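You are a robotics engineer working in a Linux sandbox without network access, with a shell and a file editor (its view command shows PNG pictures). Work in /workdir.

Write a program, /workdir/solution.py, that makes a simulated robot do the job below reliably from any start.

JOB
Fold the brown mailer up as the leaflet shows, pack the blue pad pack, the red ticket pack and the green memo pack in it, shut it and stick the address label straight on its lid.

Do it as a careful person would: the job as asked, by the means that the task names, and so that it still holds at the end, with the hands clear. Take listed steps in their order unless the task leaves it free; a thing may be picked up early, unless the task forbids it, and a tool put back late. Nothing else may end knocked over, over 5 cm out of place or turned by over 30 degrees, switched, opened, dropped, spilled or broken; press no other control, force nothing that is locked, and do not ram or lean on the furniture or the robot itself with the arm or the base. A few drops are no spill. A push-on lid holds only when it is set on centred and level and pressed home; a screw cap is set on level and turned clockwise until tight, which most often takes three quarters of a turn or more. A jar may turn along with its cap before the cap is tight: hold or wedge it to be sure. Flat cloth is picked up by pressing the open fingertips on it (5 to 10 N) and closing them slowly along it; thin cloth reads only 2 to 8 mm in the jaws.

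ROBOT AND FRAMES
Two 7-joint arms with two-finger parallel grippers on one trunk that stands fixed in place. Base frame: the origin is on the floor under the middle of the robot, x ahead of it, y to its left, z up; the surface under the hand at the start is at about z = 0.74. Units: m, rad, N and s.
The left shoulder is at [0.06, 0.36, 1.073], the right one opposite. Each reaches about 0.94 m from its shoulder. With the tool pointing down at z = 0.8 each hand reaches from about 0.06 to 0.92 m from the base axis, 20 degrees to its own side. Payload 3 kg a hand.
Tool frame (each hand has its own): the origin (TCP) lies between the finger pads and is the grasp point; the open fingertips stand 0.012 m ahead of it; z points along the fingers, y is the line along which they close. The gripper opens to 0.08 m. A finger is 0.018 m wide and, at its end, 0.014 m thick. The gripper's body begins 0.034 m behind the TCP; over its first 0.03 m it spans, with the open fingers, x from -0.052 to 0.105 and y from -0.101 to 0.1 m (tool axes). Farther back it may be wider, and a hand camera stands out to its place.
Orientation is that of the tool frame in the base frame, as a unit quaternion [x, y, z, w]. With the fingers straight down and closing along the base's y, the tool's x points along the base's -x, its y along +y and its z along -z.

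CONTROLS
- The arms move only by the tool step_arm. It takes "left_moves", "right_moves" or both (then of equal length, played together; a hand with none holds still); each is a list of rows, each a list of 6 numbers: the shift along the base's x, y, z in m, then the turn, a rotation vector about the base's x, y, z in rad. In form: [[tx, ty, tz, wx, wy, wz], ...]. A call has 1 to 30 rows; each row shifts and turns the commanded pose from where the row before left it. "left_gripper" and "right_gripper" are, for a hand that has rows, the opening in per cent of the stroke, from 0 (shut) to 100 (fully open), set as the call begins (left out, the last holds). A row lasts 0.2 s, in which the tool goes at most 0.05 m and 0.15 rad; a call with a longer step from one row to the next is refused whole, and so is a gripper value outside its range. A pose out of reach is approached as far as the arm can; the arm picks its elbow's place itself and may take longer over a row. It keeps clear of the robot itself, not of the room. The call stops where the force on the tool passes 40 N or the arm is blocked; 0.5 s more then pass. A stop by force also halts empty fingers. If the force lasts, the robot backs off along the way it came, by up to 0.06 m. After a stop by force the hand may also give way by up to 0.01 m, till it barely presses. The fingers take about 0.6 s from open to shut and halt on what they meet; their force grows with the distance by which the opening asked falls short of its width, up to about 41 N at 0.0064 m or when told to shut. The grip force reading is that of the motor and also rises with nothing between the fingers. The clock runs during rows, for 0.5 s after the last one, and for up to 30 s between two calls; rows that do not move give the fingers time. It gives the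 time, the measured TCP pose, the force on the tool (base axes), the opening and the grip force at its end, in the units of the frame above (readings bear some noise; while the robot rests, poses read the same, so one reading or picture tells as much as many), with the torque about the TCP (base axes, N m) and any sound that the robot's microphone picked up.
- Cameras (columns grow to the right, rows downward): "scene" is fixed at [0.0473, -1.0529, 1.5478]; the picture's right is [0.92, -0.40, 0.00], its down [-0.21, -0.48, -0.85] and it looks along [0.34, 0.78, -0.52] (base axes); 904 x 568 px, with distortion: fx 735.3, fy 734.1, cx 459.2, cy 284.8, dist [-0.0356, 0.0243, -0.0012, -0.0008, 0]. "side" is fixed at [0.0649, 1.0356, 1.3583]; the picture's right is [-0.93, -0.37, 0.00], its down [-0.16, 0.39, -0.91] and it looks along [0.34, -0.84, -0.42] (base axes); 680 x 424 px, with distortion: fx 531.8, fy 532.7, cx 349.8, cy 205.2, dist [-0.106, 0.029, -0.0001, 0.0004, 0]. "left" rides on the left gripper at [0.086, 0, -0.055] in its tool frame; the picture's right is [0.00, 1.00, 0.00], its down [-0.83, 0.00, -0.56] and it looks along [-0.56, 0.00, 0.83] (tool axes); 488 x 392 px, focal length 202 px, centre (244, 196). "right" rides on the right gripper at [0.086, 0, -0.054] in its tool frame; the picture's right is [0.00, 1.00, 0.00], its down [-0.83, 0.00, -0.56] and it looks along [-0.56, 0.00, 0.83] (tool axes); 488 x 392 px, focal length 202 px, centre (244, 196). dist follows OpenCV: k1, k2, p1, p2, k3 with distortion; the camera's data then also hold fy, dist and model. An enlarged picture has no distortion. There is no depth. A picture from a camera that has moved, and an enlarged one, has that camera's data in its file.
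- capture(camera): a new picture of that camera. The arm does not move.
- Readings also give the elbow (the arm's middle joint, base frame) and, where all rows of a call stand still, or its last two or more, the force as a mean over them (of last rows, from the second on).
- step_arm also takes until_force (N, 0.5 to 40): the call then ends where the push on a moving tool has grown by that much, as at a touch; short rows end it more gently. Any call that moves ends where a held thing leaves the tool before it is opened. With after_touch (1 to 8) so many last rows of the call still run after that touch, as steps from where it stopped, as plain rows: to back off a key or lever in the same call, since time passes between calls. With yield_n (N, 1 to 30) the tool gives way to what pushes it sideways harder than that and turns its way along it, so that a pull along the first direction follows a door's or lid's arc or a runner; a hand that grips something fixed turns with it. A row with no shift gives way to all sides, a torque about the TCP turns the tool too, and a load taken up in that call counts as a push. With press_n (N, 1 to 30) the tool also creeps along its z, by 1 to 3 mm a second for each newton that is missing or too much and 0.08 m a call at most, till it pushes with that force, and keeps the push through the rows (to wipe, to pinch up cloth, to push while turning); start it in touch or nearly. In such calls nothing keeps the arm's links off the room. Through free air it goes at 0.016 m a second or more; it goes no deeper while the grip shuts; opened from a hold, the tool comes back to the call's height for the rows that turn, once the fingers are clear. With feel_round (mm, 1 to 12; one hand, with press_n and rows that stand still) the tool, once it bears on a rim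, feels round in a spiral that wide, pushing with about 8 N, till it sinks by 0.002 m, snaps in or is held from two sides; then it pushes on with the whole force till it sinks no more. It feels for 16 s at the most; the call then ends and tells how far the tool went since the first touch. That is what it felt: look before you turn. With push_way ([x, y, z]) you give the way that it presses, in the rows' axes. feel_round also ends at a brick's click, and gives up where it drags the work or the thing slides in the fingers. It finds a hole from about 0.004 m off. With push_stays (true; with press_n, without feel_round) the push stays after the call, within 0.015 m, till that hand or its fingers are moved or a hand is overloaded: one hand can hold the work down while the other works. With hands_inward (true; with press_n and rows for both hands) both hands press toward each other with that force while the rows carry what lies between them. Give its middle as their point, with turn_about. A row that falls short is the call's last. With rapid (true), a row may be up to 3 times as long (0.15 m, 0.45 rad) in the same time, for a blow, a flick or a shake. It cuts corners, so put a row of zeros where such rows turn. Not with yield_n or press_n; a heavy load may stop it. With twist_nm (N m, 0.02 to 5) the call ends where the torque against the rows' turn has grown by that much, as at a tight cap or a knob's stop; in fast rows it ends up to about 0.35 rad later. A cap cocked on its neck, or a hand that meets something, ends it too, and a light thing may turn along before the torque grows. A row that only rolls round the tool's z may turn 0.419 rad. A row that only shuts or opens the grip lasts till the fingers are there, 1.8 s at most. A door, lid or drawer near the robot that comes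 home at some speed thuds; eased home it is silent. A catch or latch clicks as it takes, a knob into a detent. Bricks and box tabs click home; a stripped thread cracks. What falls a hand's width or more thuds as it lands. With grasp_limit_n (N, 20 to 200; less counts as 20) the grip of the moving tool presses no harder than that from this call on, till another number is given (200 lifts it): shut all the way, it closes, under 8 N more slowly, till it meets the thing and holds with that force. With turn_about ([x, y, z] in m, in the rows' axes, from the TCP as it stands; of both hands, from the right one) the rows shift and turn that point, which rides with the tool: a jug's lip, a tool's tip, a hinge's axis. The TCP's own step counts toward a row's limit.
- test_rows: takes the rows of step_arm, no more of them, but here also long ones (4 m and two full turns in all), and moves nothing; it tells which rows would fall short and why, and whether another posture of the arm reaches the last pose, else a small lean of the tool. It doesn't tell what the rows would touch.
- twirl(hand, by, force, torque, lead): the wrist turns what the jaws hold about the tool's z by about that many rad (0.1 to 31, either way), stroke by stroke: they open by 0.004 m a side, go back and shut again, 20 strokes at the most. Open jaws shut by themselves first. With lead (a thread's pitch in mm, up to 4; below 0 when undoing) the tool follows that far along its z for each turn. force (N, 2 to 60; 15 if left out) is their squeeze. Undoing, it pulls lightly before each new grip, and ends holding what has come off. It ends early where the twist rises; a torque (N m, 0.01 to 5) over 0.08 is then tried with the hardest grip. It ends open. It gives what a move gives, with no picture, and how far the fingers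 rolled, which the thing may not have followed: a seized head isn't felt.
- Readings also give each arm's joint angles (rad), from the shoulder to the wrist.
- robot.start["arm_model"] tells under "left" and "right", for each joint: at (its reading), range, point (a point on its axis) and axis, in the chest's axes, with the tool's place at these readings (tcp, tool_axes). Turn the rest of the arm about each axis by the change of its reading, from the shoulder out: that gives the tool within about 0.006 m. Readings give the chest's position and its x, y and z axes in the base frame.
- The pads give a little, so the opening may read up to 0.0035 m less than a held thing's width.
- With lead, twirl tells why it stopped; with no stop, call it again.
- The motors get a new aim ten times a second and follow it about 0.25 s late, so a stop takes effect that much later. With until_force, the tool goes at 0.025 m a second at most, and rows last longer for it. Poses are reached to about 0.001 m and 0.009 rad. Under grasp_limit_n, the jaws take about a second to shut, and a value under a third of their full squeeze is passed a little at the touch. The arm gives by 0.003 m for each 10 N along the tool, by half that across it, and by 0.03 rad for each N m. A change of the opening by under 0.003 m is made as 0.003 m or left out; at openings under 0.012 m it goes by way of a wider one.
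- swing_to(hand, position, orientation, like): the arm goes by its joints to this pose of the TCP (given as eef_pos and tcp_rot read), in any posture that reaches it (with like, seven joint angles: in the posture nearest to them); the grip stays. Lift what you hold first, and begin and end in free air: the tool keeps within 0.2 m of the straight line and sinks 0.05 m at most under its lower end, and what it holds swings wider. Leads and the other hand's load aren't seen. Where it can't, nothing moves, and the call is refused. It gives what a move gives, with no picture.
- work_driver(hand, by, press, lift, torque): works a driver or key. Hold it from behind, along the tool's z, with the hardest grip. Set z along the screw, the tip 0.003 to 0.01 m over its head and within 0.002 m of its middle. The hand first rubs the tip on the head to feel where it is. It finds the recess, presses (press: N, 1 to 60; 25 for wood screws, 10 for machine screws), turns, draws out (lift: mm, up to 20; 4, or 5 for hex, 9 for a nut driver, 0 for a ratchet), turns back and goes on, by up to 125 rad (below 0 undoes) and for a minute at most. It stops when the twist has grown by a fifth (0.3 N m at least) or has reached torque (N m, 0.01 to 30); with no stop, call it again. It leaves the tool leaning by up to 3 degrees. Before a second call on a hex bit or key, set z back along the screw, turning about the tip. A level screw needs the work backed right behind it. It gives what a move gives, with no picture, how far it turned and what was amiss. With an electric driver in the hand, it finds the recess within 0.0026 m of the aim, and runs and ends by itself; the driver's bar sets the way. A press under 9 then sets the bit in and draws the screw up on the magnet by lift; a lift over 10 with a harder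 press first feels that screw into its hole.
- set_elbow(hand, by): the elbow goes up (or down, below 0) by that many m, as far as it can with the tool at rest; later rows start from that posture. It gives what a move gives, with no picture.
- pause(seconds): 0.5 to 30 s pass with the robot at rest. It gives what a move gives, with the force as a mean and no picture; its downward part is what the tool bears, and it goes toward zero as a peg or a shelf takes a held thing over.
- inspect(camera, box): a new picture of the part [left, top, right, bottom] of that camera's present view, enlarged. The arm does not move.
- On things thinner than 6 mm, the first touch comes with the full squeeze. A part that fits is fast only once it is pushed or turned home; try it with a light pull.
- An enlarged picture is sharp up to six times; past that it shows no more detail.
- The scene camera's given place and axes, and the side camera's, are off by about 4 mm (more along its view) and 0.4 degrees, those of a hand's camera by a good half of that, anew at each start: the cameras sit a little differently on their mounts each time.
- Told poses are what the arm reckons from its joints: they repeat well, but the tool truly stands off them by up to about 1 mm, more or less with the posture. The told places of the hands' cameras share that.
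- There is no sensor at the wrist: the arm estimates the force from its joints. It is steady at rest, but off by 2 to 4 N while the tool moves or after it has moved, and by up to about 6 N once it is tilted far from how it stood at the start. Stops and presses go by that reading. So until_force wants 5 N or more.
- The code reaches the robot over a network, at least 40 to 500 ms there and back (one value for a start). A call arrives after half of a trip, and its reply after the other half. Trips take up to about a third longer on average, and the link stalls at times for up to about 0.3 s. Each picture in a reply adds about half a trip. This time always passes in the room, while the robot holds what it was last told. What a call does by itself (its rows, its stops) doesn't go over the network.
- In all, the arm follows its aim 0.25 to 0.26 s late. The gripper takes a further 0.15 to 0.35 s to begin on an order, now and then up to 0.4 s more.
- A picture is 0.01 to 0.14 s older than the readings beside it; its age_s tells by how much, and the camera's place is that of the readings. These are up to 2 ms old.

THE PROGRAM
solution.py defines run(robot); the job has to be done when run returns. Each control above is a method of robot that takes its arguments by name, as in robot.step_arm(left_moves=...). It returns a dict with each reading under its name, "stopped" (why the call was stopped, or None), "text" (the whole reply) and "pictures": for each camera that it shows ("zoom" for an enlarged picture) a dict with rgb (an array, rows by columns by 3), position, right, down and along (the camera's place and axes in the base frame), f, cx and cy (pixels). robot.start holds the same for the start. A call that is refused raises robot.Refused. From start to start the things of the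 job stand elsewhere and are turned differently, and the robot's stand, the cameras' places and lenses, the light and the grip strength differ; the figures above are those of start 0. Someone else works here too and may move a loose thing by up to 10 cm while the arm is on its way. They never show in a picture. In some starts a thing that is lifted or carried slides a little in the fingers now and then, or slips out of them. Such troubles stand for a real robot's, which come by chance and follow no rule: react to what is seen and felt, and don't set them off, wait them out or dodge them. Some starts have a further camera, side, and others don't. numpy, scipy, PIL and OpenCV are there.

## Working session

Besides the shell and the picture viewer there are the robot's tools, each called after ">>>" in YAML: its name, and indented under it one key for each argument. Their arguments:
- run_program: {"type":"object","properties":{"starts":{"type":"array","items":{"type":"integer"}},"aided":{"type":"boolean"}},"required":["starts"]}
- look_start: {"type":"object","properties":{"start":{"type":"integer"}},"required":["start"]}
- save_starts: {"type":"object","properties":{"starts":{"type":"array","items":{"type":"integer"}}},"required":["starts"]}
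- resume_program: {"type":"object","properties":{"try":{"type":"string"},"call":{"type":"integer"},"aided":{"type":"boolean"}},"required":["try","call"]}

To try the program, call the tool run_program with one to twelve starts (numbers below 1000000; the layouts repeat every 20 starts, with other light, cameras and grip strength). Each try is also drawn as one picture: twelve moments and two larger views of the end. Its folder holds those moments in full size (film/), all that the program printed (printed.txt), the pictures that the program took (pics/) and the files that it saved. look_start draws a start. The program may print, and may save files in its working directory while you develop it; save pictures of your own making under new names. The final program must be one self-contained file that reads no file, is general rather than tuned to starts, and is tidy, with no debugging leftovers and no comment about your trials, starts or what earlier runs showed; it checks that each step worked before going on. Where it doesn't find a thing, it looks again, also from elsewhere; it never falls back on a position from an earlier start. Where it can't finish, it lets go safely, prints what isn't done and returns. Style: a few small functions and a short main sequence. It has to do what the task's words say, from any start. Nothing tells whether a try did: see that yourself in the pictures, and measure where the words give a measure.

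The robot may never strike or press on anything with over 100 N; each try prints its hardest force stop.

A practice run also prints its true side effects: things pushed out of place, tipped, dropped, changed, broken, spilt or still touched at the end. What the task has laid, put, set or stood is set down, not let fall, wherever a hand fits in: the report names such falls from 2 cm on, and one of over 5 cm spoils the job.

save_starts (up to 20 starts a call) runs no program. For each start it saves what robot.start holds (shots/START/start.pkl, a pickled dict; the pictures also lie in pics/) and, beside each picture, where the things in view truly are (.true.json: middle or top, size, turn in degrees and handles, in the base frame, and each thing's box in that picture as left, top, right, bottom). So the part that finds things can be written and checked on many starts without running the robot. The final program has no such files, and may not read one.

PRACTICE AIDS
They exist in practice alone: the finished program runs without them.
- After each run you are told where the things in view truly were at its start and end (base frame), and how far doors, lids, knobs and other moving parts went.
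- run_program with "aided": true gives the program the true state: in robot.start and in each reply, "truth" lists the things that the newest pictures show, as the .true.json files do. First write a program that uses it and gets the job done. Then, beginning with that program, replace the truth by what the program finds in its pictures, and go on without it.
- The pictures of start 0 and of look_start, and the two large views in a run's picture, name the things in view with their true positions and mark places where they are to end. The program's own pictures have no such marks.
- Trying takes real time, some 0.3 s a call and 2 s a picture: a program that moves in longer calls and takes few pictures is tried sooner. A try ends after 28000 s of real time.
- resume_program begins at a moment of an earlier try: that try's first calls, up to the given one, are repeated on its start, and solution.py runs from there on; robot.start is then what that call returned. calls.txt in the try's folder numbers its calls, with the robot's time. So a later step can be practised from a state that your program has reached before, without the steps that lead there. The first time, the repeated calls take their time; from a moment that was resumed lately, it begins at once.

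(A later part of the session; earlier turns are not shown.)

```bash
cd /workdir; cat src/b.py
```

```text
# -------------------------------------------------------------------- arms

HAND_BALLS = np.array([(0, 0, -250, 46), (0, 0, -185, 47), (0, 0, -135, 42), (92, 0, -64, 20), (-32, 0, -63, 24)]
                      + [(0, y, z, 22) for y in (-84, -30, 30, 84) for z in (-85, -57)]
                      + [(0, y, 0, 13) for y in (-40, 0, 40)], float)
LINK_RADII = np.array([56, 45, 58, 70, 50])
RADII = np.r_[LINK_RADII, HAND_BALLS[:, 3]]
FLANGE, WRIST_OFFSET = 207, 88
PARKED = np.array([0, -0.35, 0, 2.6, 0.25, 0.85, -1.6])


class Arm:
    """An arm's kinematics, worked out for many postures at once."""

    def __init__(self, model, chest, sign):
        self.sign = sign
        self.zero, self.limits = np.array(model['at']), np.array(model['range'])
        self.points = 1000 * (np.array(model['point']) + chest) - TABLE
        self.tcp = 1000 * (np.array(model['tcp']) + chest) - TABLE
        self.axes = np.array([unit(np.array(axis)) for axis in model['axis']])
        self.tool_axes = np.array(model['tool_axes']).T
        self.cross = np.array([np.cross(np.eye(3), axis) for axis in self.axes])

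    def forward(self, joints):
        angles = (joints - self.zero)[..., None, None]
        turns = np.eye(3) + np.sin(angles) * self.cross + (1 - np.cos(angles)) * (self.cross @ self.cross)
        turn, shift = np.tile(np.eye(3), (len(joints), 1, 1)), 0
        points, axes = np.empty((2, len(joints), 7, 3))
        for i in range(7):
            points[:, i], axes[:, i] = turn @ self.points[i] + shift, turn @ self.axes[i]
            turn = turn @ turns[:, i]
            shift = points[:, i] - turn @ self.points[i]
        return turn @ self.tcp + shift, turn @ self.tool_axes, points, axes

    def toward(self, joints, pose, shoulders=None):
        """A least-motion step toward the pose, as the arm takes it; also gives the Jacobians."""
        tcp, turn, points, axes = self.forward(joints)
        error = np.c_[pose[..., :3, 3] - tcp,
                      200 * Rotation.from_matrix(pose[..., :3, :3] @ turn.swapaxes(1, 2)).as_rotvec()]
        columns = np.concatenate([np.cross(axes, tcp[:, None] - points), 200 * axes], 2)
        jacobian = columns.swapaxes(1, 2)
        inverse = columns @ np.linalg.inv(jacobian @ columns + 10 * np.eye(6))
        change = (inverse @ error[..., None])[..., 0]
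        if shoulders is not None:
            change += (np.eye(7) - inverse @ jacobian)[..., 0] * (shoulders - joints[:, 0])[:, None]
        return joints + change * np.minimum(1, 0.3 / (np.abs(change).max(1, keepdims=True) + 1e-9)), jacobian

    def postures(self, pose):
        """Postures that reach a parking pose, from one end of the shoulder's swing to the other."""
        x, y = (pose[:3, 3] - self.points[0])[:2]
        shoulders = self.axes[0, 2] * np.arctan2(y, x) + np.arange(-1.3, 1.31, 0.1)
        joints = np.tile(PARKED, (len(shoulders), 1))
        for k in range(43):
            joints = self.toward(joints, pose, shoulders if k < 40 else None)[0]
        return joints

    def follow(self, joints, pose):
        """The next postures on the way, and their margins to the joints' limits and to a singularity."""
        joints, jacobian = self.toward(joints, pose)
        to_limits = np.minimum(joints - self.limits[:, 0], self.limits[:, 1] - joints)
        return joints, np.c_[to_limits / 0.3, np.linalg.svd(jacobian, compute_uv=False)[:, -1] / 50]

    def balls(self, joints):
        """The middles of the balls that fill the forearm and the hand."""
        tcp, turn, points, axes = self.forward(joints)
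        wrist, elbow, bulge = points[:, 4], points[:, 3], -self.sign * axes[:, 5]
        links = [wrist + 75 * bulge, 0.7 * wrist + 0.3 * elbow + 60 * bulge,
                 0.44 * wrist + 0.56 * elbow, elbow, wrist]
        return np.concatenate([np.stack(links, 1), tcp[:, None] + HAND_BALLS[:, :3] @ turn.swapaxes(1, 2)], 1)

    def stretch(self, poses, places, least=240):
        """For each of a thing's places, how far the poses in its axes take the wrist out of easy reach."""
        flanges = poses[:, :3, 3] - FLANGE * poses[:, :3, 2]
        few = np.unique(np.rint(flanges / 20), axis=0, return_index=True)[1]
        flanges, tcps = (spread_over(places, points[few]) for points in (flanges, poses[:, :3, 3]))
        arms = flanges - self.points[0]
        along = (arms * (tcps - flanges)).sum(2) / FLANGE
        reach = np.hypot(along, np.sqrt(np.abs((arms ** 2).sum(2) - along ** 2)) - WRIST_OFFSET)
        return np.maximum(reach.max(1) - 675, 0) + np.maximum(least - reach.min(1), 0)


def room_between(first, second):
    """The margin between two arms' balls, for each pair of their postures; the hands may come close."""
    links = len(LINK_RADII)
    gaps = cdist(first.reshape(-1, 3), second.reshape(-1, 3)).reshape(len(first), len(RADII), len(second), -1)
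    gaps -= RADII[:, None, None] + RADII
    return (np.minimum(gaps[:, :links].min((1, 3)), gaps[..., :links].min((1, 3))) - 10) / 50


def strain(margins):
    return np.clip(1 - margins, 0, 3) ** 2


def upright(pose, share=1.0):
    """The pose turned by a share of the way to pointing straight down."""
    axis = np.cross(pose[:3, 2], -H)
    angle = np.degrees(np.arccos(np.clip(-pose[2, 2], -1, 1)))
    return moved(pose, turn=np.clip(share, 0, 1) * angle * axis / (np.linalg.norm(axis) + 1e-9))


class Hand:
    """One hand. `aim` is its commanded pose; during a rehearsal its moves only go into the script."""

    def __init__(self, bench, name, sign):
        self.bench, self.name, self.sign, self.out = bench, name, sign, sign * V
        start = bench.robot.start
        self.arm = Arm(start['arm_model'][name], np.array(start['chest position']), sign)
        self.mount, self.table_colour = np.zeros(6), None
        self.parked = False
        self.aim = self.measured()

    @property
    def other(self):
        return self.bench.right if self is self.bench.left else self.bench.left

    def reading(self, what):
        return np.array(self.bench.readings[f'{self.name}_{what}'])

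    def measured(self):
        turn = Rotation.from_quat(self.reading('tcp_rot')).as_rotvec(degrees=True)
        return rigid(1000 * self.reading('eef_pos') - TABLE, turn)

    def holds(self, least, most):
        return self.bench.rehearsing or least < 1000 * self.reading('gripper_width') < most

    def view(self):
        picture = self.bench.robot.capture(camera=self.name)['pictures'][self.name]
        if self.table_colour is None:
            self.table_colour = table_colour(picture['rgb'])
        return View(picture, self.table_colour, self.mount)

    def rows(self, poses, step, turn_step):
        """Rows that lead through the poses, each with the index of the pose it heads for."""
        rows = []
        for i, (start, end) in enumerate(zip([self.aim, *poses], poses)):
            count, shift, turn = steps_between(start, end, step, turn_step)
            rows += [(i, [*shift / 1000, *np.radians(turn)])] * count
        return rows

    def go(self, *poses, grip=None, step=30, turn=7, wait=1, **options):
        """Move through the poses, `step` and `turn` to a row; True if it ended at a touch."""
        poses, self.parked = poses or (self.aim,), False
        if self.bench.rehearsing:
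            self.bench.script += [(self, pose, False) for pose in traced([self.aim, *poses])]
            self.aim = poses[-1]
            return True
        rows = self.rows(poses, step, turn) + [(len(poses) - 1, [0] * 6)] * wait
        opening = {} if grip is None else {f'{self.name}_gripper': min(grip / 0.8, 100)}
        for first in range(0, len(rows), 30):
            batch = rows[first:first + 30]
            reply = self.bench.call('step_arm', **{f'{self.name}_moves': [row for _, row in batch]},
                                    **(opening if first == 0 else {}), **options)
            if reply['stopped'] or 'out of reach' in reply['text']:
                self.aim, why = self.measured(), reply['stopped'] or 'out of reach'
                if 'as much as was asked' in why:
                    return True
                if 'left the tool' not in why:
                    raise Trouble(f'{self.name} hand: {why}')
                nearest = min(range(batch[0][0], batch[-1][0] + 1),
                              key=lambda i: np.linalg.norm(poses[i][:3, 3] - self.aim[:3, 3]))
                return self.go(*poses[nearest:], step=step, turn=turn, wait=wait, **options)
        self.aim = poses[-1]
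        return False

    def reckon(self):
        """Take the measured pose for the commanded one; only right in free air."""
        if not self.bench.rehearsing:
            self.aim = self.measured()

    def grip(self, opening, **options):
        self.go(grip=opening, wait=5, **options)

    def rise(self, height, step=10):
        self.go(rigid(height * H) @ self.aim, step=step)
        self.reckon()

    def touch(self, pose, above=7, force=6):
        """Come down on something that is expected at the pose."""
        self.go(rigid(above * H) @ pose, step=10)
        beyond = 0 if self.bench.rehearsing else 9
        if not self.go(rigid(-beyond * H) @ pose, step=2, wait=0, until_force=force):
            raise Trouble(f'{self.name} hand: nothing under the fingers')

    def press(self, force):
        self.go(wait=8, press_n=force, push_way=[0, 0, -1], push_stays=True)

    def heading(self, pose):
        """How far the tool's x is turned outward from the robot, on the side the wrist can turn."""
        x = upright(pose)[:3, 0]
        return (np.degrees(np.arctan2(x @ self.out, -x[0])) + 125) % 360 - 125

    def travel(self, pose, grip=None, height=200):
        """Go up, over and down to the pose."""
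        height = max(height, pose[2, 3])
        start, end = (upright(moved(p, max(height - p[2, 3], 0) * H), (height - p[2, 3]) / 200)
                      for p in (self.aim, pose))
        way = [start, end, pose]
        if abs(self.heading(start) - self.heading(end)) > 120:
            heading = (self.heading(start) + self.heading(end)) / 2
            way.insert(1, tool((start + end)[:3, 3] / 2, -H, arc(-U, self.out, heading), (0, 0, 0)))
        self.go(*way, grip=grip, step=45, turn=8)
        self.reckon()

    def park(self):
        """Stand off beside the mailer, with the camera on it."""
        point = (470, self.bench.mailer.state['y'] + 290 * self.sign, 260)
        self.travel(tool(point, lean(self.out, 12), self.out), grip=80)
        self.parked = True

    def look_down(self):
        place = self.bench.mailer.state
        self.travel(tool((place['x'] - 50, place['y'] + 190 * self.sign, 270), lean(U, 24), -U), height=290)

    def strains(self, postures, script):
        """How hard the script is from each posture, if the other hand takes its best ones whenever it is free to."""
        other = self.other
        joints = {self: postures, other: other.reading('joint angles')[None]}
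        balls = {hand: hand.arm.balls(joints[hand]) for hand in joints}
        margins = {hand: np.ones((1, 1)) for hand in joints}
        total, room = 0, np.ones((1, 1))

        def least_of_other():
            return (strain(room) + strain(margins[other]).sum(1)).min(1)

        for hand, pose, free in script:
            if free and hand is self:
                break
            if free:
                total += least_of_other()
                joints[other], margins[other], room = other.arm.postures(pose), np.ones((1, 1)), 1
            joints[hand], present = hand.arm.follow(joints[hand], pose)
            margins[hand], balls[hand] = np.minimum(margins[hand], present), hand.arm.balls(joints[hand])
            room = np.minimum(room, room_between(balls[self], balls[other]))
        return total + least_of_other() + strain(margins[self]).sum(1)

    def take_posture(self, scripts):
        """Swing, in place, to the posture that is best for the easiest of the scripts; returns which that is."""
        postures = np.r_[self.arm.postures(self.aim), [self.reading('joint angles')]]
        strains = np.array([self.strains(postures, script) + 0.1 * rank for rank, script in enumerate(scripts)])
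        sure = 0.3 * strains[:, :-3] + 0.4 * strains[:, 1:-2] + 0.3 * strains[:, 2:-1]
        easiest, best = np.unravel_index((sure + 1e-3 * np.abs(postures[1:-2, 0])).argmin(), sure.shape)
        nearest = np.abs(postures[1:-2] - postures[-1]).max(1).argmin()
        if max(strains[easiest, -1], sure[easiest, nearest]) > sure.min() + 0.02:
            self.bench.call('swing_to', hand=self.name, like=list(postures[best + 1]),
                            position=list((self.aim[:3, 3] + TABLE) / 1000),
                            orientation=list(Rotation.from_matrix(self.aim[:3, :3]).as_quat()))
            self.reckon()
        return easiest
```

```bash
cd /workdir; sed -n 1,300p src/c.py
```

```text
class Bench:
    """The robot, the table and what is known of the things on it."""

    def __init__(self, robot):
        self.robot, self.readings, self.clicks, self.script = robot, robot.start, 0, None
        self.hands = self.right, self.left = Hand(self, 'right', -1), Hand(self, 'left', 1)
        self.mailer = Thing('brown mailer', 'brown', mailer_panels())
        self.mailer.state['x'], self.mailer.slack['pitch'] = 450, 0.5
        self.packs = [Slab('blue pad pack', 'blue', 120, 52, PACK_HEIGHT),
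                      Slab('red ticket pack', 'red', 100, 50, PACK_HEIGHT),
                      Slab('green memo pack', 'green', 85, 55, PACK_HEIGHT)]
        self.label = Slab('address label', 'white', 60, 80, 0.2)
        self.label.state['z'] = LABEL_HEIGHT
        self.table = self.clutter = self.claimed = None

    @property
    def rehearsing(self):
        return self.script is not None

    def call(self, control, **arguments):
        try:
            self.readings = getattr(self.robot, control)(**arguments)
        except self.robot.Refused as refusal:
            raise Trouble(f'{control} refused: {refusal}')
        self.clicks += 'click' in self.readings['text']
        return self.readings

    def check(self, condition, complaint):
        if not (condition or self.rehearsing):
            raise Trouble(complaint)

    def rehearse(self, action):
        """The action's script: (hand, pose, whether the hand may take a new posture there), step by step."""
        actors = [*self.hands, self.mailer, self.label, *self.packs]
        saved = [{key: copy(value) if isinstance(value, dict) else value for key, value in vars(actor).items()}
                 for actor in actors]
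        outer, self.script = self.script, []
        action()
        script, self.script = self.script, outer
        for actor, attributes in zip(actors, saved):
            vars(actor).update(attributes)
        return script

    def recognise(self, thing, views):
        """Fit the thing where it is expected, else wherever on the table it shows."""
        expected = dict(thing.state)
        for anywhere in (False, True):
            if anywhere:
                search(thing, views, GRID[::2, ::2][self.table[::2, ::2]])
            if fit(thing, views) > 0.6 and showing(thing, views) > 0.3:
                thing.fresh = []
                return True
            thing.state.update(expected)
        return False

    def locate(self, *things):
        """Look at the things, from more places if need be; True if the first is about where it was."""
        if self.rehearsing:
            return True
        before = things[0].place
        views = [hand.view() for hand in self.hands]
        missing = [thing for thing in things if not self.recognise(thing, views)]
        if missing:
            for hand in self.hands:
                if hand.parked:
                    hand.look_down()
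                    views.append(hand.view())
                    hand.park()
        for thing in missing:
            self.check(self.recognise(thing, views), f'cannot find the {thing.name}')
        return np.abs(things[0].place - before).max() < 4

    def survey(self):
        """Find the table and the things, and learn from the flat blank how the cameras sit."""
        views = []
        for hand in self.hands:
            hand.look_down()
            views.append(hand.view())
        self.table = footprint([GRID[bare_table(views)]])
        search(self.mailer, views, GRID[::2, ::2][self.table[::2, ::2]])
        for hand in self.hands:
            hand.park()
            views.append(hand.view())
        agreement = fit(self.mailer, views, [hand.mount for hand in self.hands])
        self.check(agreement > 0.7, f'cannot find the {self.mailer.name}')
        bare = bare_table(views)
        self.table = footprint([GRID[bare]])
        for thing in (*self.packs, self.label):
            if not self.recognise(thing, views):
                self.locate(thing)
        known = footprint([solid for thing in (self.mailer, *self.packs) for solid in thing.solids(thing.frame)])
        known = grown(known, 7) | grown(footprint([placed(self.label.frame, FEEDER)]), 15)
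        self.clutter = grown(shrunk(shrunk(self.table, 5) & ~bare & ~known, 5), 5)

    def loose_packs(self, but=None):
        return footprint([pack.solids(pack.frame)[0] for pack in self.packs if not pack.state['z'] and pack is not but])

    def best_place(self, action, liked, places, pack_room=0, keep_off=()):
        """The one of the places (x, y, yaw) for the mailer, near the liked one, with room for the action.

        In a rehearsal, packs can still be set aside; the room that is needed is then noted in `claimed`.
        """
        box, script = self.mailer, self.rehearse(action)
        own = filled(box.solids(np.eye(4)))
        cost, hands = (((places - liked) / (50, 70, 15)) ** 2).sum(1), []
        for hand in {hand for hand, _, _ in script}:
            poses = np.linalg.inv(box.frame) @ [pose for mover, pose, _ in script if mover is hand]
            hands += [np.c_[placed(pose, HAND_BALLS[:, :3]), HAND_BALLS[:, 3]] for pose in poses]
            cost += 0.02 * hand.arm.stretch(poses, places) ** 2
        hands = np.concatenate(hands)

        def crowding(mask, top):
            on_the_way = [lack(mask, own, top, box.place + share * (places - box.place), 0) for share in (0.3, 0.6)]
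            return (np.array([lack(mask, np.r_[own, hands], top, places, 15), *on_the_way]) ** 2).sum(0)

        cost += np.minimum(0.05 * crowding(self.loose_packs(), PACK_HEIGHT + 5), 3 if self.rehearsing else np.inf)
        cost += 0.1 * crowding(footprint([placed(self.label.frame, FEEDER)]), LABEL_HEIGHT + 12)
        cost += 0.05 * crowding(self.clutter, TALL)
        cost += lack(self.table, hands, -3, places, 8) ** 2
        if box.state['front']:
            cost += lack(~self.table, own[np.abs(own[:, 1]) < 200], CARD, places, 12) ** 2
        if pack_room:
            cost += 0.02 * lack(self.loose_packs(), own, np.inf, places, pack_room) ** 2
        if len(keep_off):
            cost += 0.05 * lack(footprint(keep_off), own, np.inf, places, 0) ** 2
        best = places[cost.argmin()]
        if self.rehearsing:
            way = box.place + np.linspace(0, 1, 8)[:, None] * (best - box.place)
            self.claimed |= covered(own, PACK_HEIGHT + 5, way) | covered(hands, PACK_HEIGHT + 5, best[None])
        return dict(zip(('x', 'y', 'yaw'), best))

    def spare_place(self, pack):
        """A place for the pack outside the claimed room, where it is easy to pick up again."""
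        places = np.mgrid[330:740:15, 100:520:15, -90:90:22.5].reshape(3, -1).T
        own = filled(pack.solids(np.eye(4)))
        cost = (((places - pack.place) / (120, 120, 120)) ** 2).sum(1)
        cost += 0.01 * self.left.arm.stretch(tool(60 * H, -H, U)[None], places, least=320) ** 2
        for mask, wanted in ((self.claimed, 28), (self.loose_packs(but=pack), 35), (~self.table, 25), (self.clutter, 90)):
            cost += 0.05 * lack(mask, own, np.inf, places, wanted) ** 2
        return dict(zip(('x', 'y', 'yaw'), places[cost.argmin()]))

    def let_go(self):
        """Open the hands and take them clear, the one that is farther out first."""
        for hand in sorted(self.hands, key=lambda hand: -hand.aim[2, 3]):
            try:
                if not hand.parked:
                    hand.aim = hand.measured()
                    hand.grip(max(40, 1000 * hand.reading('gripper_width')))
                    hand.rise(60)
                    hand.park()
            except Trouble as trouble:
                print(trouble)
        self.mailer.state['pitch'] = 0.0


def perform(hand, *ways):
    """Act in the easiest of the ways, after the parked hand has taken the best posture for it."""
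    if hand.bench.rehearsing:
        hand.bench.script.append((hand, hand.aim, True))
        ways[0]()
    else:
        ways[hand.take_posture([hand.bench.rehearse(way) for way in ways])]()


def approach(hand, thing, pose, grip, height=200):
    """Go to `pose()` beside a loose thing, and follow it if it has been moved meanwhile."""
    for _ in range(4):
        hand.travel(pose(), grip, height)
        if hand.bench.locate(thing):
            return
    raise Trouble(f'the {thing.name} does not stay in place')


# ------------------------------------------------ holding and moving the mailer

def pin(hand, box, point, toward, tilt, x, force=28, grip=72):
    """Press the fingertips on a flat panel, with the hand leaning out of the way."""
    def pose():
        return box.tool(point + CARD * H, lean(toward, tilt), x, (9 * np.sign(toward @ x), 0, 12))

    approach(hand, box, lambda: rigid(30 * H) @ pose(), grip)
    hand.touch(pose())
    hand.press(force)


def unpin(hand):
    hand.rise(40)
    hand.park()


def drag(hand, box, place, top):
    """Shift the mailer under pressing fingertips."""
    approach(hand, box, lambda: box.tool((10, 0, top + 25), -H, -U), 72)
    hand.touch(box.tool((10, 0, top), -H, -U))
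    shift = (place['x'] - box.state['x'], place['y'] - box.state['y'], 0)
    hand.go(rigid(shift) @ hand.aim, step=4, press_n=8, push_way=[0, 0, -1])
    box.state.update(place)
    unpin(hand)
    hand.bench.locate(box)


def front_grip(hand, box, fold, back=0):
    grip = tool(FRONT_CREASE + 58 * hand.out + (52 + back) * H, lean(hand.out, 20), hand.out)
    return box.frame @ about(FRONT_CREASE, (fold - 90) * V) @ grip


def hold_front(hand, box):
    """Pinch the front wall and stand it upright."""
    approach(hand, box, lambda: front_grip(hand, box, box.state['front'], 50), 44)
    hand.go(front_grip(hand, box, box.state['front']), step=15)
    hand.grip(0)
    hand.bench.check(hand.holds(0.5, 6), 'missed the front wall')
    hand.go(*[front_grip(hand, box, fold) for fold in np.linspace(box.state['front'], 90, 4)], step=8)
    box.state['front'] = 90


def release_front(hand, box):
    hand.grip(50)
    hand.go(front_grip(hand, box, 85, 60), step=20)


def side_grip(hand, box, back=0):
    fingers = lean(-U, 24)
    return box.tool(-33 * U + 79 * hand.out + 58 * H - back * fingers, fingers, -U)


def hold_side(hand, box):
    approach(hand, box, lambda: side_grip(hand, box, 60), 40, height=270)
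    hand.go(side_grip(hand, box), step=15)
    hand.grip(0)
    hand.bench.check(hand.holds(4, 14), 'missed the side wall')


def release_side(hand, box):
    hand.grip(40)
    hand.go(side_grip(hand, box, 70), step=20)


def pin_rim(hand, box):
    """Press on the outer edge of a side wall, which leaves the inside and the lid's way free."""
    def pose():
        return box.tool(-8 * U + 80 * hand.out + 77.7 * H, lean(hand.out, 38), hand.out, (-9, 0, 12))

    approach(hand, box, lambda: moved(pose(), box.frame[:3, :3] @ (30 * hand.out + 12 * H)), 0)
    hand.touch(pose())
    hand.press(22)


def carry(hand, box, step=12, **goal):
    """Bring the held mailer to a new place, pitch or fold of its front wall."""
    def front_wall():
        return box.frame @ about(FRONT_CREASE, box.state['front'] * V)

    grip, start, poses = np.linalg.inv(front_wall()) @ hand.aim, dict(box.state), []
    for share in np.linspace(0, 1, 9)[1:]:
        box.state.update({key: start[key] + share * (end - start[key]) for key, end in goal.items()})
        poses.append(front_wall() @ grip)
    hand.go(*poses, step=step)
    hand.bench.check(hand.holds(0.5, 14), f'the {box.name} slipped out of the fingers')


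# -------------------------------------------------------------------- folding

def on_panel(crease, flat, fold, reach, off=MID):
    """A point `reach` along a panel that is folded up from `flat`, and `off` behind its middle."""
    return crease + reach * arc(flat, H, fold) + off * arc(flat, H, fold - 90)


def resting(point, normal, z, x, y=0, half=13.5):
    """The tool pose whose fingertip, centred on the tool's `y`, rests on a plane through the point."""
    axes = tool(point, z, x)[:3, :3]
    return tool(point + normal * (np.abs(normal @ axes) @ (9, half, 0)), z, x, (0, y, 12))


def fold_front_wall(hand, box):
    """Lift the overhanging wall from below and bend it well past upright."""
    def at(fold, reach, tilt=20, depth=12):
        point = on_panel(FRONT_CREASE + 35 * hand.out, -U, fold, reach)
        return box.tool(point, lean(-U, tilt), -U, (-9, 0, depth))

    hand.travel(at(20, 90, 14, 2), 0)
    hand.go(at(0, 84, 14, 2), at(0, 76, 14, 2), step=10)
    hand.go(*[at(fold, 69, 14 + fold / 4, 2) for fold in (0, *range(4, 40, 5))], step=4)
    hand.go(*[at(fold, 68, 24, 2) for fold in range(45, 76, 6)], step=8)
    hand.go(*[at(fold, 58) for fold in (*range(85, 136, 10), 143)], step=6, wait=50)
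    hand.go(*[at(fold, 60) for fold in (130, 110, 90, 70)], at(55, 70), at(65, 130, 10), step=20)


def break_back_crease(holder, box):
    """Swing the base up against the pinned back wall, which leaves the lid standing off the table."""
    hand, front = holder.other, box.state['front']
    pin(hand, box, 100 * U + 52 * hand.out, U, 36, -U, force=20, grip=30)
    carry(holder, box, step=15, pitch=64, front=front - 40)
    carry(holder, box, step=15, pitch=20, front=front - 12)
    hand.go(moved(hand.aim, 60 * hand.out + 200 * H), step=20)
    hand.reckon()
    carry(holder, box, step=15, pitch=0, front=front)
```

```bash
cd /workdir; sed -n 300,600p src/c.py
```

```text
def under_tuck(hand, box, fold, v=67.5):
    point = on_panel(BACK_CREASE + v * hand.out, U, fold, 190, 17)
    return box.tool(point, lean(hand.out, 55), -hand.out, (0, 0, -3))


def reach_under_tuck(hand, box):
    hand.travel(under_tuck(hand, box, 20, 100), 0, height=150)
    hand.go(*[under_tuck(hand, box, fold) for fold in (20, 32, 38)], step=15)


def sweep_back_wall(hand, box):
    """With a finger under the tuck's side edge, take the lid and the back wall over."""
    hand.go(*[under_tuck(hand, box, fold) for fold in (44, 52, *range(60, 131, 10), 136, 142)], step=20, wait=50)
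    hand.go(*[under_tuck(hand, box, fold) for fold in (130, 115, 100, 85, 70)], under_tuck(hand, box, 68, 190))


def crease_back_wall(hand, box):
    """Push on the back wall itself, so that it stays upright."""
    def at(fold):
        point = on_panel(BACK_CREASE + 35 * hand.out, U, fold, 60)
        return box.frame @ resting(point, arc(U, H, fold - 90), lean(U, np.clip(130 - fold, 5, 50)), U)

    behind_lid = (235 * np.cos(np.radians(box.state['back'])) - 4) * U + 40 * H
    behind_lid = moved(at(66), box.frame[:3, :3] @ behind_lid)
    hand.travel(behind_lid, 0, height=290)
    above = upright(moved(behind_lid, 195 * H))
    hand.go(*map(at, (66, 78, 90, 100, 110)), step=8)
    hand.go(*map(at, (120, 128, 134, 140, 144, 148)), step=4, wait=50)
    hand.go(*map(at, (135, 120, 105, 90, 75, 66)), behind_lid, above, step=20)


def nudge_back_wall(hand, box):
    """Tip the standing lid forward: the back ears pass the side wall's top only from an upright back wall."""
    def at(fold, reach=215):
        return box.tool(on_panel(BACK_CREASE + 45 * hand.out, U, fold, reach, 10.5), -H, -U)

    hand.travel(at(55), 0, height=270)
    hand.go(*map(at, (65, 75, 85, 100)), step=15, wait=4)
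    hand.go(*map(at, (85, 75, 70)), at(70, 260), step=20)


def fold_front_ear(hand, box):
    def at(fold, reach=36):
        behind = arc(-U, hand.out, fold)
        point = -BASE_U * U + EAR_V * hand.out + 38 * H + reach * arc(hand.out, U, fold)
        point += behind * (MID + np.abs(behind) @ (9, 6.75, 0))
        return box.tool(point, -H, -U, (0, -42.75 * hand.sign, 12))

    hand.travel(at(-15), 72)
    hand.go(*map(at, (*range(0, 136, 15), 145, 152)), step=8, wait=25)
    hand.go(*map(at, (130, 110, 90, 70)), at(70, 100), step=20)


def fold_back_ear(hand, box):
    """Hook the ear from behind with one finger, the hand leaning clear of the standing lid."""
    def at(fold, tilt, height=42, du=0, dv=0):
        behind = arc(U, hand.out, fold)
        thick = 9 / np.cos(np.radians(tilt)) + max(0, 60 - height) * np.tan(np.radians(tilt)) * (fold < 90)
        point = (BASE_U + du) * U + (EAR_V + dv) * hand.out + height * H + 38 * arc(hand.out, -U, fold)
        point += behind * (MID + np.abs(behind) @ (thick, 6.75, 0))
        x = arc(-U, -H, tilt)
        fingers = turned(lean(-U, tilt), x * hand.sign * 18 * np.clip(1.5 - fold / 60, 0.3, 1))
        return box.tool(point, fingers, x, (0, -42.75 * hand.sign, 12))

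    hand.travel(at(0, 40, 70, -25, 20), 72)
    hand.go(at(0, 40, 49, -10, 20), at(0, 40, 49, 20, 20), at(0, 40, 49, 20), step=10)
    hand.go(at(0, 40, 48), at(15, 40, 47), at(30, 38, 45), at(45, 36, 44), at(60, 33), at(75, 28),
            at(90, 25, 40, 2), at(105, 25, 38, 4), at(120, 25, 38, 7), at(135, 28, 38, 10),
            at(145, 30, 38, 13), at(153, 30, 38, 16), step=8, wait=25)
    hand.go(*[at(fold, 25, 40, 5) for fold in (130, 110, 90, 75)], at(75, 20, 100, -20), step=20)


def on_side(hand, outer, top, inner, reach):
    """A point on the outside of the inner wall, for these three folds of the side."""
    crease = (BASE_V * hand.out + MID * H + WALL * arc(hand.out, H, outer)
              + WALL_TOP * arc(hand.out, H, outer + top))
    return on_panel(crease, hand.out, outer + top + inner, reach)


def raise_side(hand, box):
    """The holder tips the mailer to let a finger under the side, which then stands it up and bends it in."""
    holder, out = hand.other, hand.out

    def under(point, tilt, depth):
        return box.tool(point + 25 * U, lean(out, tilt), out, (-9, 0, depth))

    def against(folds, reach, tilt, yaw=90, u=0, opened=False):
        fingers = lean(out, tilt)
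        x = turned(arc(out, -H, tilt), -hand.sign * yaw * fingers)
        finger = (-38.75 * hand.sign, 6.75) if opened else ()
        return box.frame @ resting(on_side(hand, *folds, reach) + u * U, arc(out, H, sum(folds) - 90),
                                   fingers, x, *finger)

    level, far = holder.aim, BASE_V if box.state[f'{holder.name} top'] > 45 else 230
    tip = about(-far * out, hand.sign * np.degrees(28 / (230 + far)) * U)
    hand.travel(under(on_side(hand, 0, 0, 0, 90) + 28 * H, 20, -6), 0)
    holder.go(box.frame @ tip @ np.linalg.inv(box.frame) @ level, step=6, wait=2)
    hand.go(under(on_side(hand, 0, 0, 0, 68) + 28 * H, 20, -6), under(on_side(hand, 7, 7, 6, 67), 24, -6), step=6)
    holder.go(level, step=4)
    hand.go(*[under(on_side(hand, outer, 7, 6, 67), 30, -6) for outer in range(12, 37, 6)],
            *[under(on_side(hand, outer, 7, 6, 67), 19 + 0.3 * outer, 0) for outer in range(42, 61, 6)], step=10)
    hand.go(against((70, 7, 6), 54, 28, 0, 20),
            *[against((76, 7, 6), 52, 25, yaw) for yaw in (20, 40, 60, 75, 90)], step=10)
    hand.go(against((76, 7, 6), 52, 25, opened=True), wait=0)
    hand.grip(64)
    hand.go(*[against((outer, top, 9), 50, 25, opened=True)
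              for outer, top in ((84, 8), (90, 12), (90, 30), (90, 45), (90, 58))],
            *[against((90, top, 10), 46, 20, u=7, opened=True) for top in (70, 82, 92)], step=8)
    for top, inner, tilt in ((105, 12, 12), (108, 25, 5), (108, 38, -3)):
        point = on_side(hand, 90, top, inner, 40)
        opening = (85 - point @ out) / np.cos(np.radians(tilt))
        hand.go(box.tool(point + 7 * U, lean(out, tilt), -U, (0, -hand.sign * opening / 2, 12)), step=6)
        hand.grip(opening)


def lock_side(hand, box):
    """Squeeze the inner wall down between the fingers and press its tab into the slot."""
    def astride(tilt, opening, height, depth):
        point = 7 * U + 85 * hand.out + height * H
        return box.tool(point, lean(hand.out, tilt), -U, (0, hand.sign * opening / 2, depth))

    clicks = hand.bench.clicks
    hand.go(astride(-13, 34, 50, -6), step=6)
    for opening, grip in ((28, 28), (22, 22), (19, 0)):
        hand.go(astride(-13, opening, 50, -6), grip=grip, step=2, wait=3)
    hand.go(astride(0, 10, 30, 12), step=6, wait=2)
    hand.go(wait=20, press_n=30)
    hand.rise(12)
    hand.grip(40)
    hand.go(box.tool(80 * hand.out + 130 * H, -H, -U))
    hand.bench.check(hand.bench.clicks > clicks, f'the {hand.name} side wall did not lock')


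def on_lid(back, reach, off=0):
    """A point `reach` up the lid, which leans back by `back`, and `off` its middle toward the inside."""
    return 52.6 * U + 72.4 * H + reach * arc(H, U, back) + off * arc(-U, H, back)


def on_tuck(back, tuck_back, reach, off=0):
    return on_lid(back, LID) + reach * arc(H, U, tuck_back) + off * arc(-U, H, tuck_back)


def fold_wing(hand, box):
    """Sweep the wing in with one finger; the lid gives way backward as it goes."""
    def at(fold, back, side_tilt=0, tilt=-10, height=52, reach=48):
        behind = arc(U, hand.out, fold)
        point = on_lid(back, height) + WING_V * hand.out
        across = reach * arc(hand.out, -U, fold) + behind * (MID + np.abs(behind) @ (9, 6.75, 0))
        x = arc(-U, H, tilt)
        fingers = turned(lean(U, tilt), x * hand.sign * side_tilt)
        return box.tool(point + turned(across, back * V), fingers, x, (0, -42.75 * hand.sign, 12))

    hand.travel(at(-12, 12, 25, 18, 45, 100), 72, height=270)
    hand.go(at(-20, 15, 25, 18, 40, 52), step=15)
    hand.go(at(0, 0, 25, 16, 40), at(10, -5, 25, 14, 40), at(22, -5, 25, 12, 40), at(35, -3, 25, 8, 40),
            at(50, 0, 25, 0, 42), at(65, 3, 25, -6, 44), at(80, 6, 25, -10, 46), at(95, 9, 22, -10, 48),
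            at(110, 12, 12, -10, 50), at(125, 16, 4), at(140, 21), at(150, 26), step=8, wait=8)
    hand.go(at(140, 17), at(120, 10, 6, -8), at(100, 8, 15, -5), at(75, 8, 25, 0), at(70, 8, 25, 0, 52, 100), step=20)


def open_lid(hand, box):
    """Take the tuck and lay the lid back, clear of the packs' way; the upright tuck is folded by that."""
    def at(back, tuck_back, reach=46):
        return box.tool(on_tuck(back, tuck_back, reach) + 25 * hand.out, lean(U, tuck_back), hand.out)

    start = 90 - box.state['back'] - box.state['lid']
    hand.travel(at(start, start - box.state['tuck'], 80), 60, height=270)
    hand.go(at(start, start - box.state['tuck']), step=15)
    hand.grip(0)
    hand.bench.check(hand.holds(0.5, 6), 'missed the tuck')
    hand.go(*[at(back, -back / 10) for back in (*range(10, 91, 10), 97, 104)], step=12, wait=4)
    hand.go(*[at(back, 2 - back / 10) for back in (95, 85, 75, 65)], step=15)
    hand.grip(60)
    hand.go(at(65, -4, 110), step=20)


def lower_lid(hand, box):
    """Push the lid forward from behind, so that the wings go in."""
    def at(back, reach=84):
        point = on_lid(back, reach, -MID) + 35 * hand.out
        return box.tool(point, lean(U, np.clip(back / 3, 0, 16)), -U, (9, 0, 12))

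    hand.travel(box.tool(182 * U + 35 * hand.out + 100 * H, -H, -U), 0, height=230)
    hand.go(*map(at, range(80, -77, -12)), step=15, wait=3)
    hand.go(*map(at, (-60, -45, -30, -15)), at(-10, 125), step=15)


def tuck_in(hand, box):
    """With one finger on the lid and one on the tuck, steer the tuck behind the front wall and shut the lid."""
    def at(point, tilt, y=-29):
        return box.tool(point + 15 * hand.out, lean(-U, tilt), hand.out, (0, hand.sign * y, 12))

    def bent(lid, tuck, tilt):
        return at(on_tuck(-lid, -lid - tuck, 43, -MID), tilt)

    hand.travel(bent(10, 50, 0), 58, height=240)
    hand.go(bent(24, 58, 0), bent(34, 62, 4), bent(40, 68, 8), bent(43, 80, 14), bent(45, 92, 18),
            bent(47, 104, 18), bent(50, 115, 18), bent(55, 116, 18), bent(60, 115, 18), step=8)
    hand.go(at(-42 * U + 80 * H, 12), at(-47 * U + 80 * H, 6), at(-54 * U + 79 * H, 0), step=4, turn=3)
    hand.go(at(4 * U + 79 * H, 0, 40), grip=80, step=6, wait=3)
    hand.go(at(4 * U + 72 * H, 0, 40), step=2, wait=4)
    hand.rise(40)


# ------------------------------------------------------------- packs and label

def pack_grip(frame, height, along, tilt):
    """Fingertips at `height` across a pack that lies `along`, with the hand leaning that way by `tilt`."""
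    return frame @ tool(height * H, lean(along, tilt), along)


def fetch(hand, pack, along, tilt):
    def at(height):
        return pack_grip(pack.frame, height, along, tilt)

    approach(hand, pack, lambda: at(45), pack.width + 14, height=230)
    hand.go(at(PACK_GRIP), step=8)
    hand.go(grip=0, wait=7, grasp_limit_n=20)
    hand.go(at(50), step=10)
    hand.bench.check(hand.holds(pack.width - 6, pack.width + 3), f'missed the {pack.name}')


def set_down(hand, pack, along, tilt, place):
    pack.state.update(place)
    hand.travel(pack_grip(pack.frame, 50, along, tilt), height=50)
    hand.go(pack_grip(pack.frame, PACK_GRIP + 1, along, tilt), step=5, until_force=12)
    hand.grip(pack.width + 14)
    hand.rise(50)


def stow(hand, box, pack, floor, tilt):
    """Lower the held pack to `floor`, or as far as the fingers fit between the walls."""
    def at(height):
        return pack_grip(box.frame, height, hand.out, tilt)

    hand.travel(at(110))
    hand.bench.check(hand.holds(pack.width - 6, pack.width + 3), f'the {pack.name} slipped out of the fingers')
    hand.go(at(88), step=12)
    hand.go(at(max(floor + PACK_GRIP + 1, 29 + abs(tilt) * 0.7)), step=5, until_force=18)
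    hand.bench.check(hand.aim[2, 3] < floor + 55, f'the {pack.name} does not go in')
    hand.grip(pack.width + 8)
    hand.go(at(130), step=12)
    pack.state.update(x=box.state['x'], y=box.state['y'], yaw=box.state['yaw'] + 90, z=floor)


def corner_grip(frame, shift, pitch=28, roll=0):
    """The label's front right corner between the fingers, which come from the right."""
    fingers = turned(lean(-V, 90 - pitch), roll * V)
    return frame @ tool(np.add((-23, -17, 0), shift) - 9 * fingers, fingers, turned(-U, roll * V))


def peel(hand, label):
    """Peel the label from a corner; pulled by its middle it would lift the feeder."""
    approach(hand, label, lambda: corner_grip(label.frame, (-12, -32, 12)), 26, height=170)
    hand.go(corner_grip(label.frame, (0, -26, 0)), corner_grip(label.frame, (0, 0, -6)), step=6, wait=2)
    hand.go(grip=0, wait=7, grasp_limit_n=200)
    way = (((0, 0, -1), 8), ((0, 1, 4), 16), ((1, 3, 10), 22), ((3, 6, 18), 25), ((5, 11, 30), 25),
           ((8, 17, 45), 25), ((10, 22, 85), 25))
    hand.go(*[corner_grip(label.frame, shift, roll=roll) for shift, roll in way], step=3, turn=4.5)
    hand.go(corner_grip(label.frame, (0, 22, 110)), step=15)


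def lay_label(hand, spot):
    """Lower the held label until it lies on the spot."""
    hand.go(corner_grip(spot, (0, 6.7, 110)), step=20)
    hand.reckon()
    hand.go(corner_grip(spot, (0, 6.7, 34)), step=12, wait=2)
    hand.go(corner_grip(spot, (0, 6.7, 26)), corner_grip(spot, (0, 2, 10)),
            corner_grip(spot, (0, 0.5, 4), 45), step=2, turn=4.5, wait=2)


def tack_label(hand, spot):
    """Dab the label's free part down and keep a finger on it."""
    def at(u, v, up=0):
        return spot @ tool((u, v, up), lean(hand.out, 30), hand.out, (9, 0, 12))

    hand.travel(at(16, 50, 36), 0, height=170)
    for u, v in ((16, 34), (-16, 34)):
        hand.touch(at(u, v), force=7)
        hand.rise(10)
    hand.touch(at(0, 26), force=7)
    hand.press(10)


def leave_label(hand, spot):
    hand.grip(8)
    hand.go(*[corner_grip(spot, (0, v, up), 45) for v, up in ((-5, 10), (-14, 19), (-35, 42))], step=3)
    hand.go(corner_grip(spot, (0, -120, 130), 45))


def smooth_label(hand, spot):
    hand.travel(spot @ tool(45 * H, -H, -U))
    for opening in (50, 19, 0):
        hand.grip(opening)
        for u in (20, 0, -20):
            hand.touch(spot @ tool(u * U, -H, -U), above=10, force=7)
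            hand.rise(14)
```

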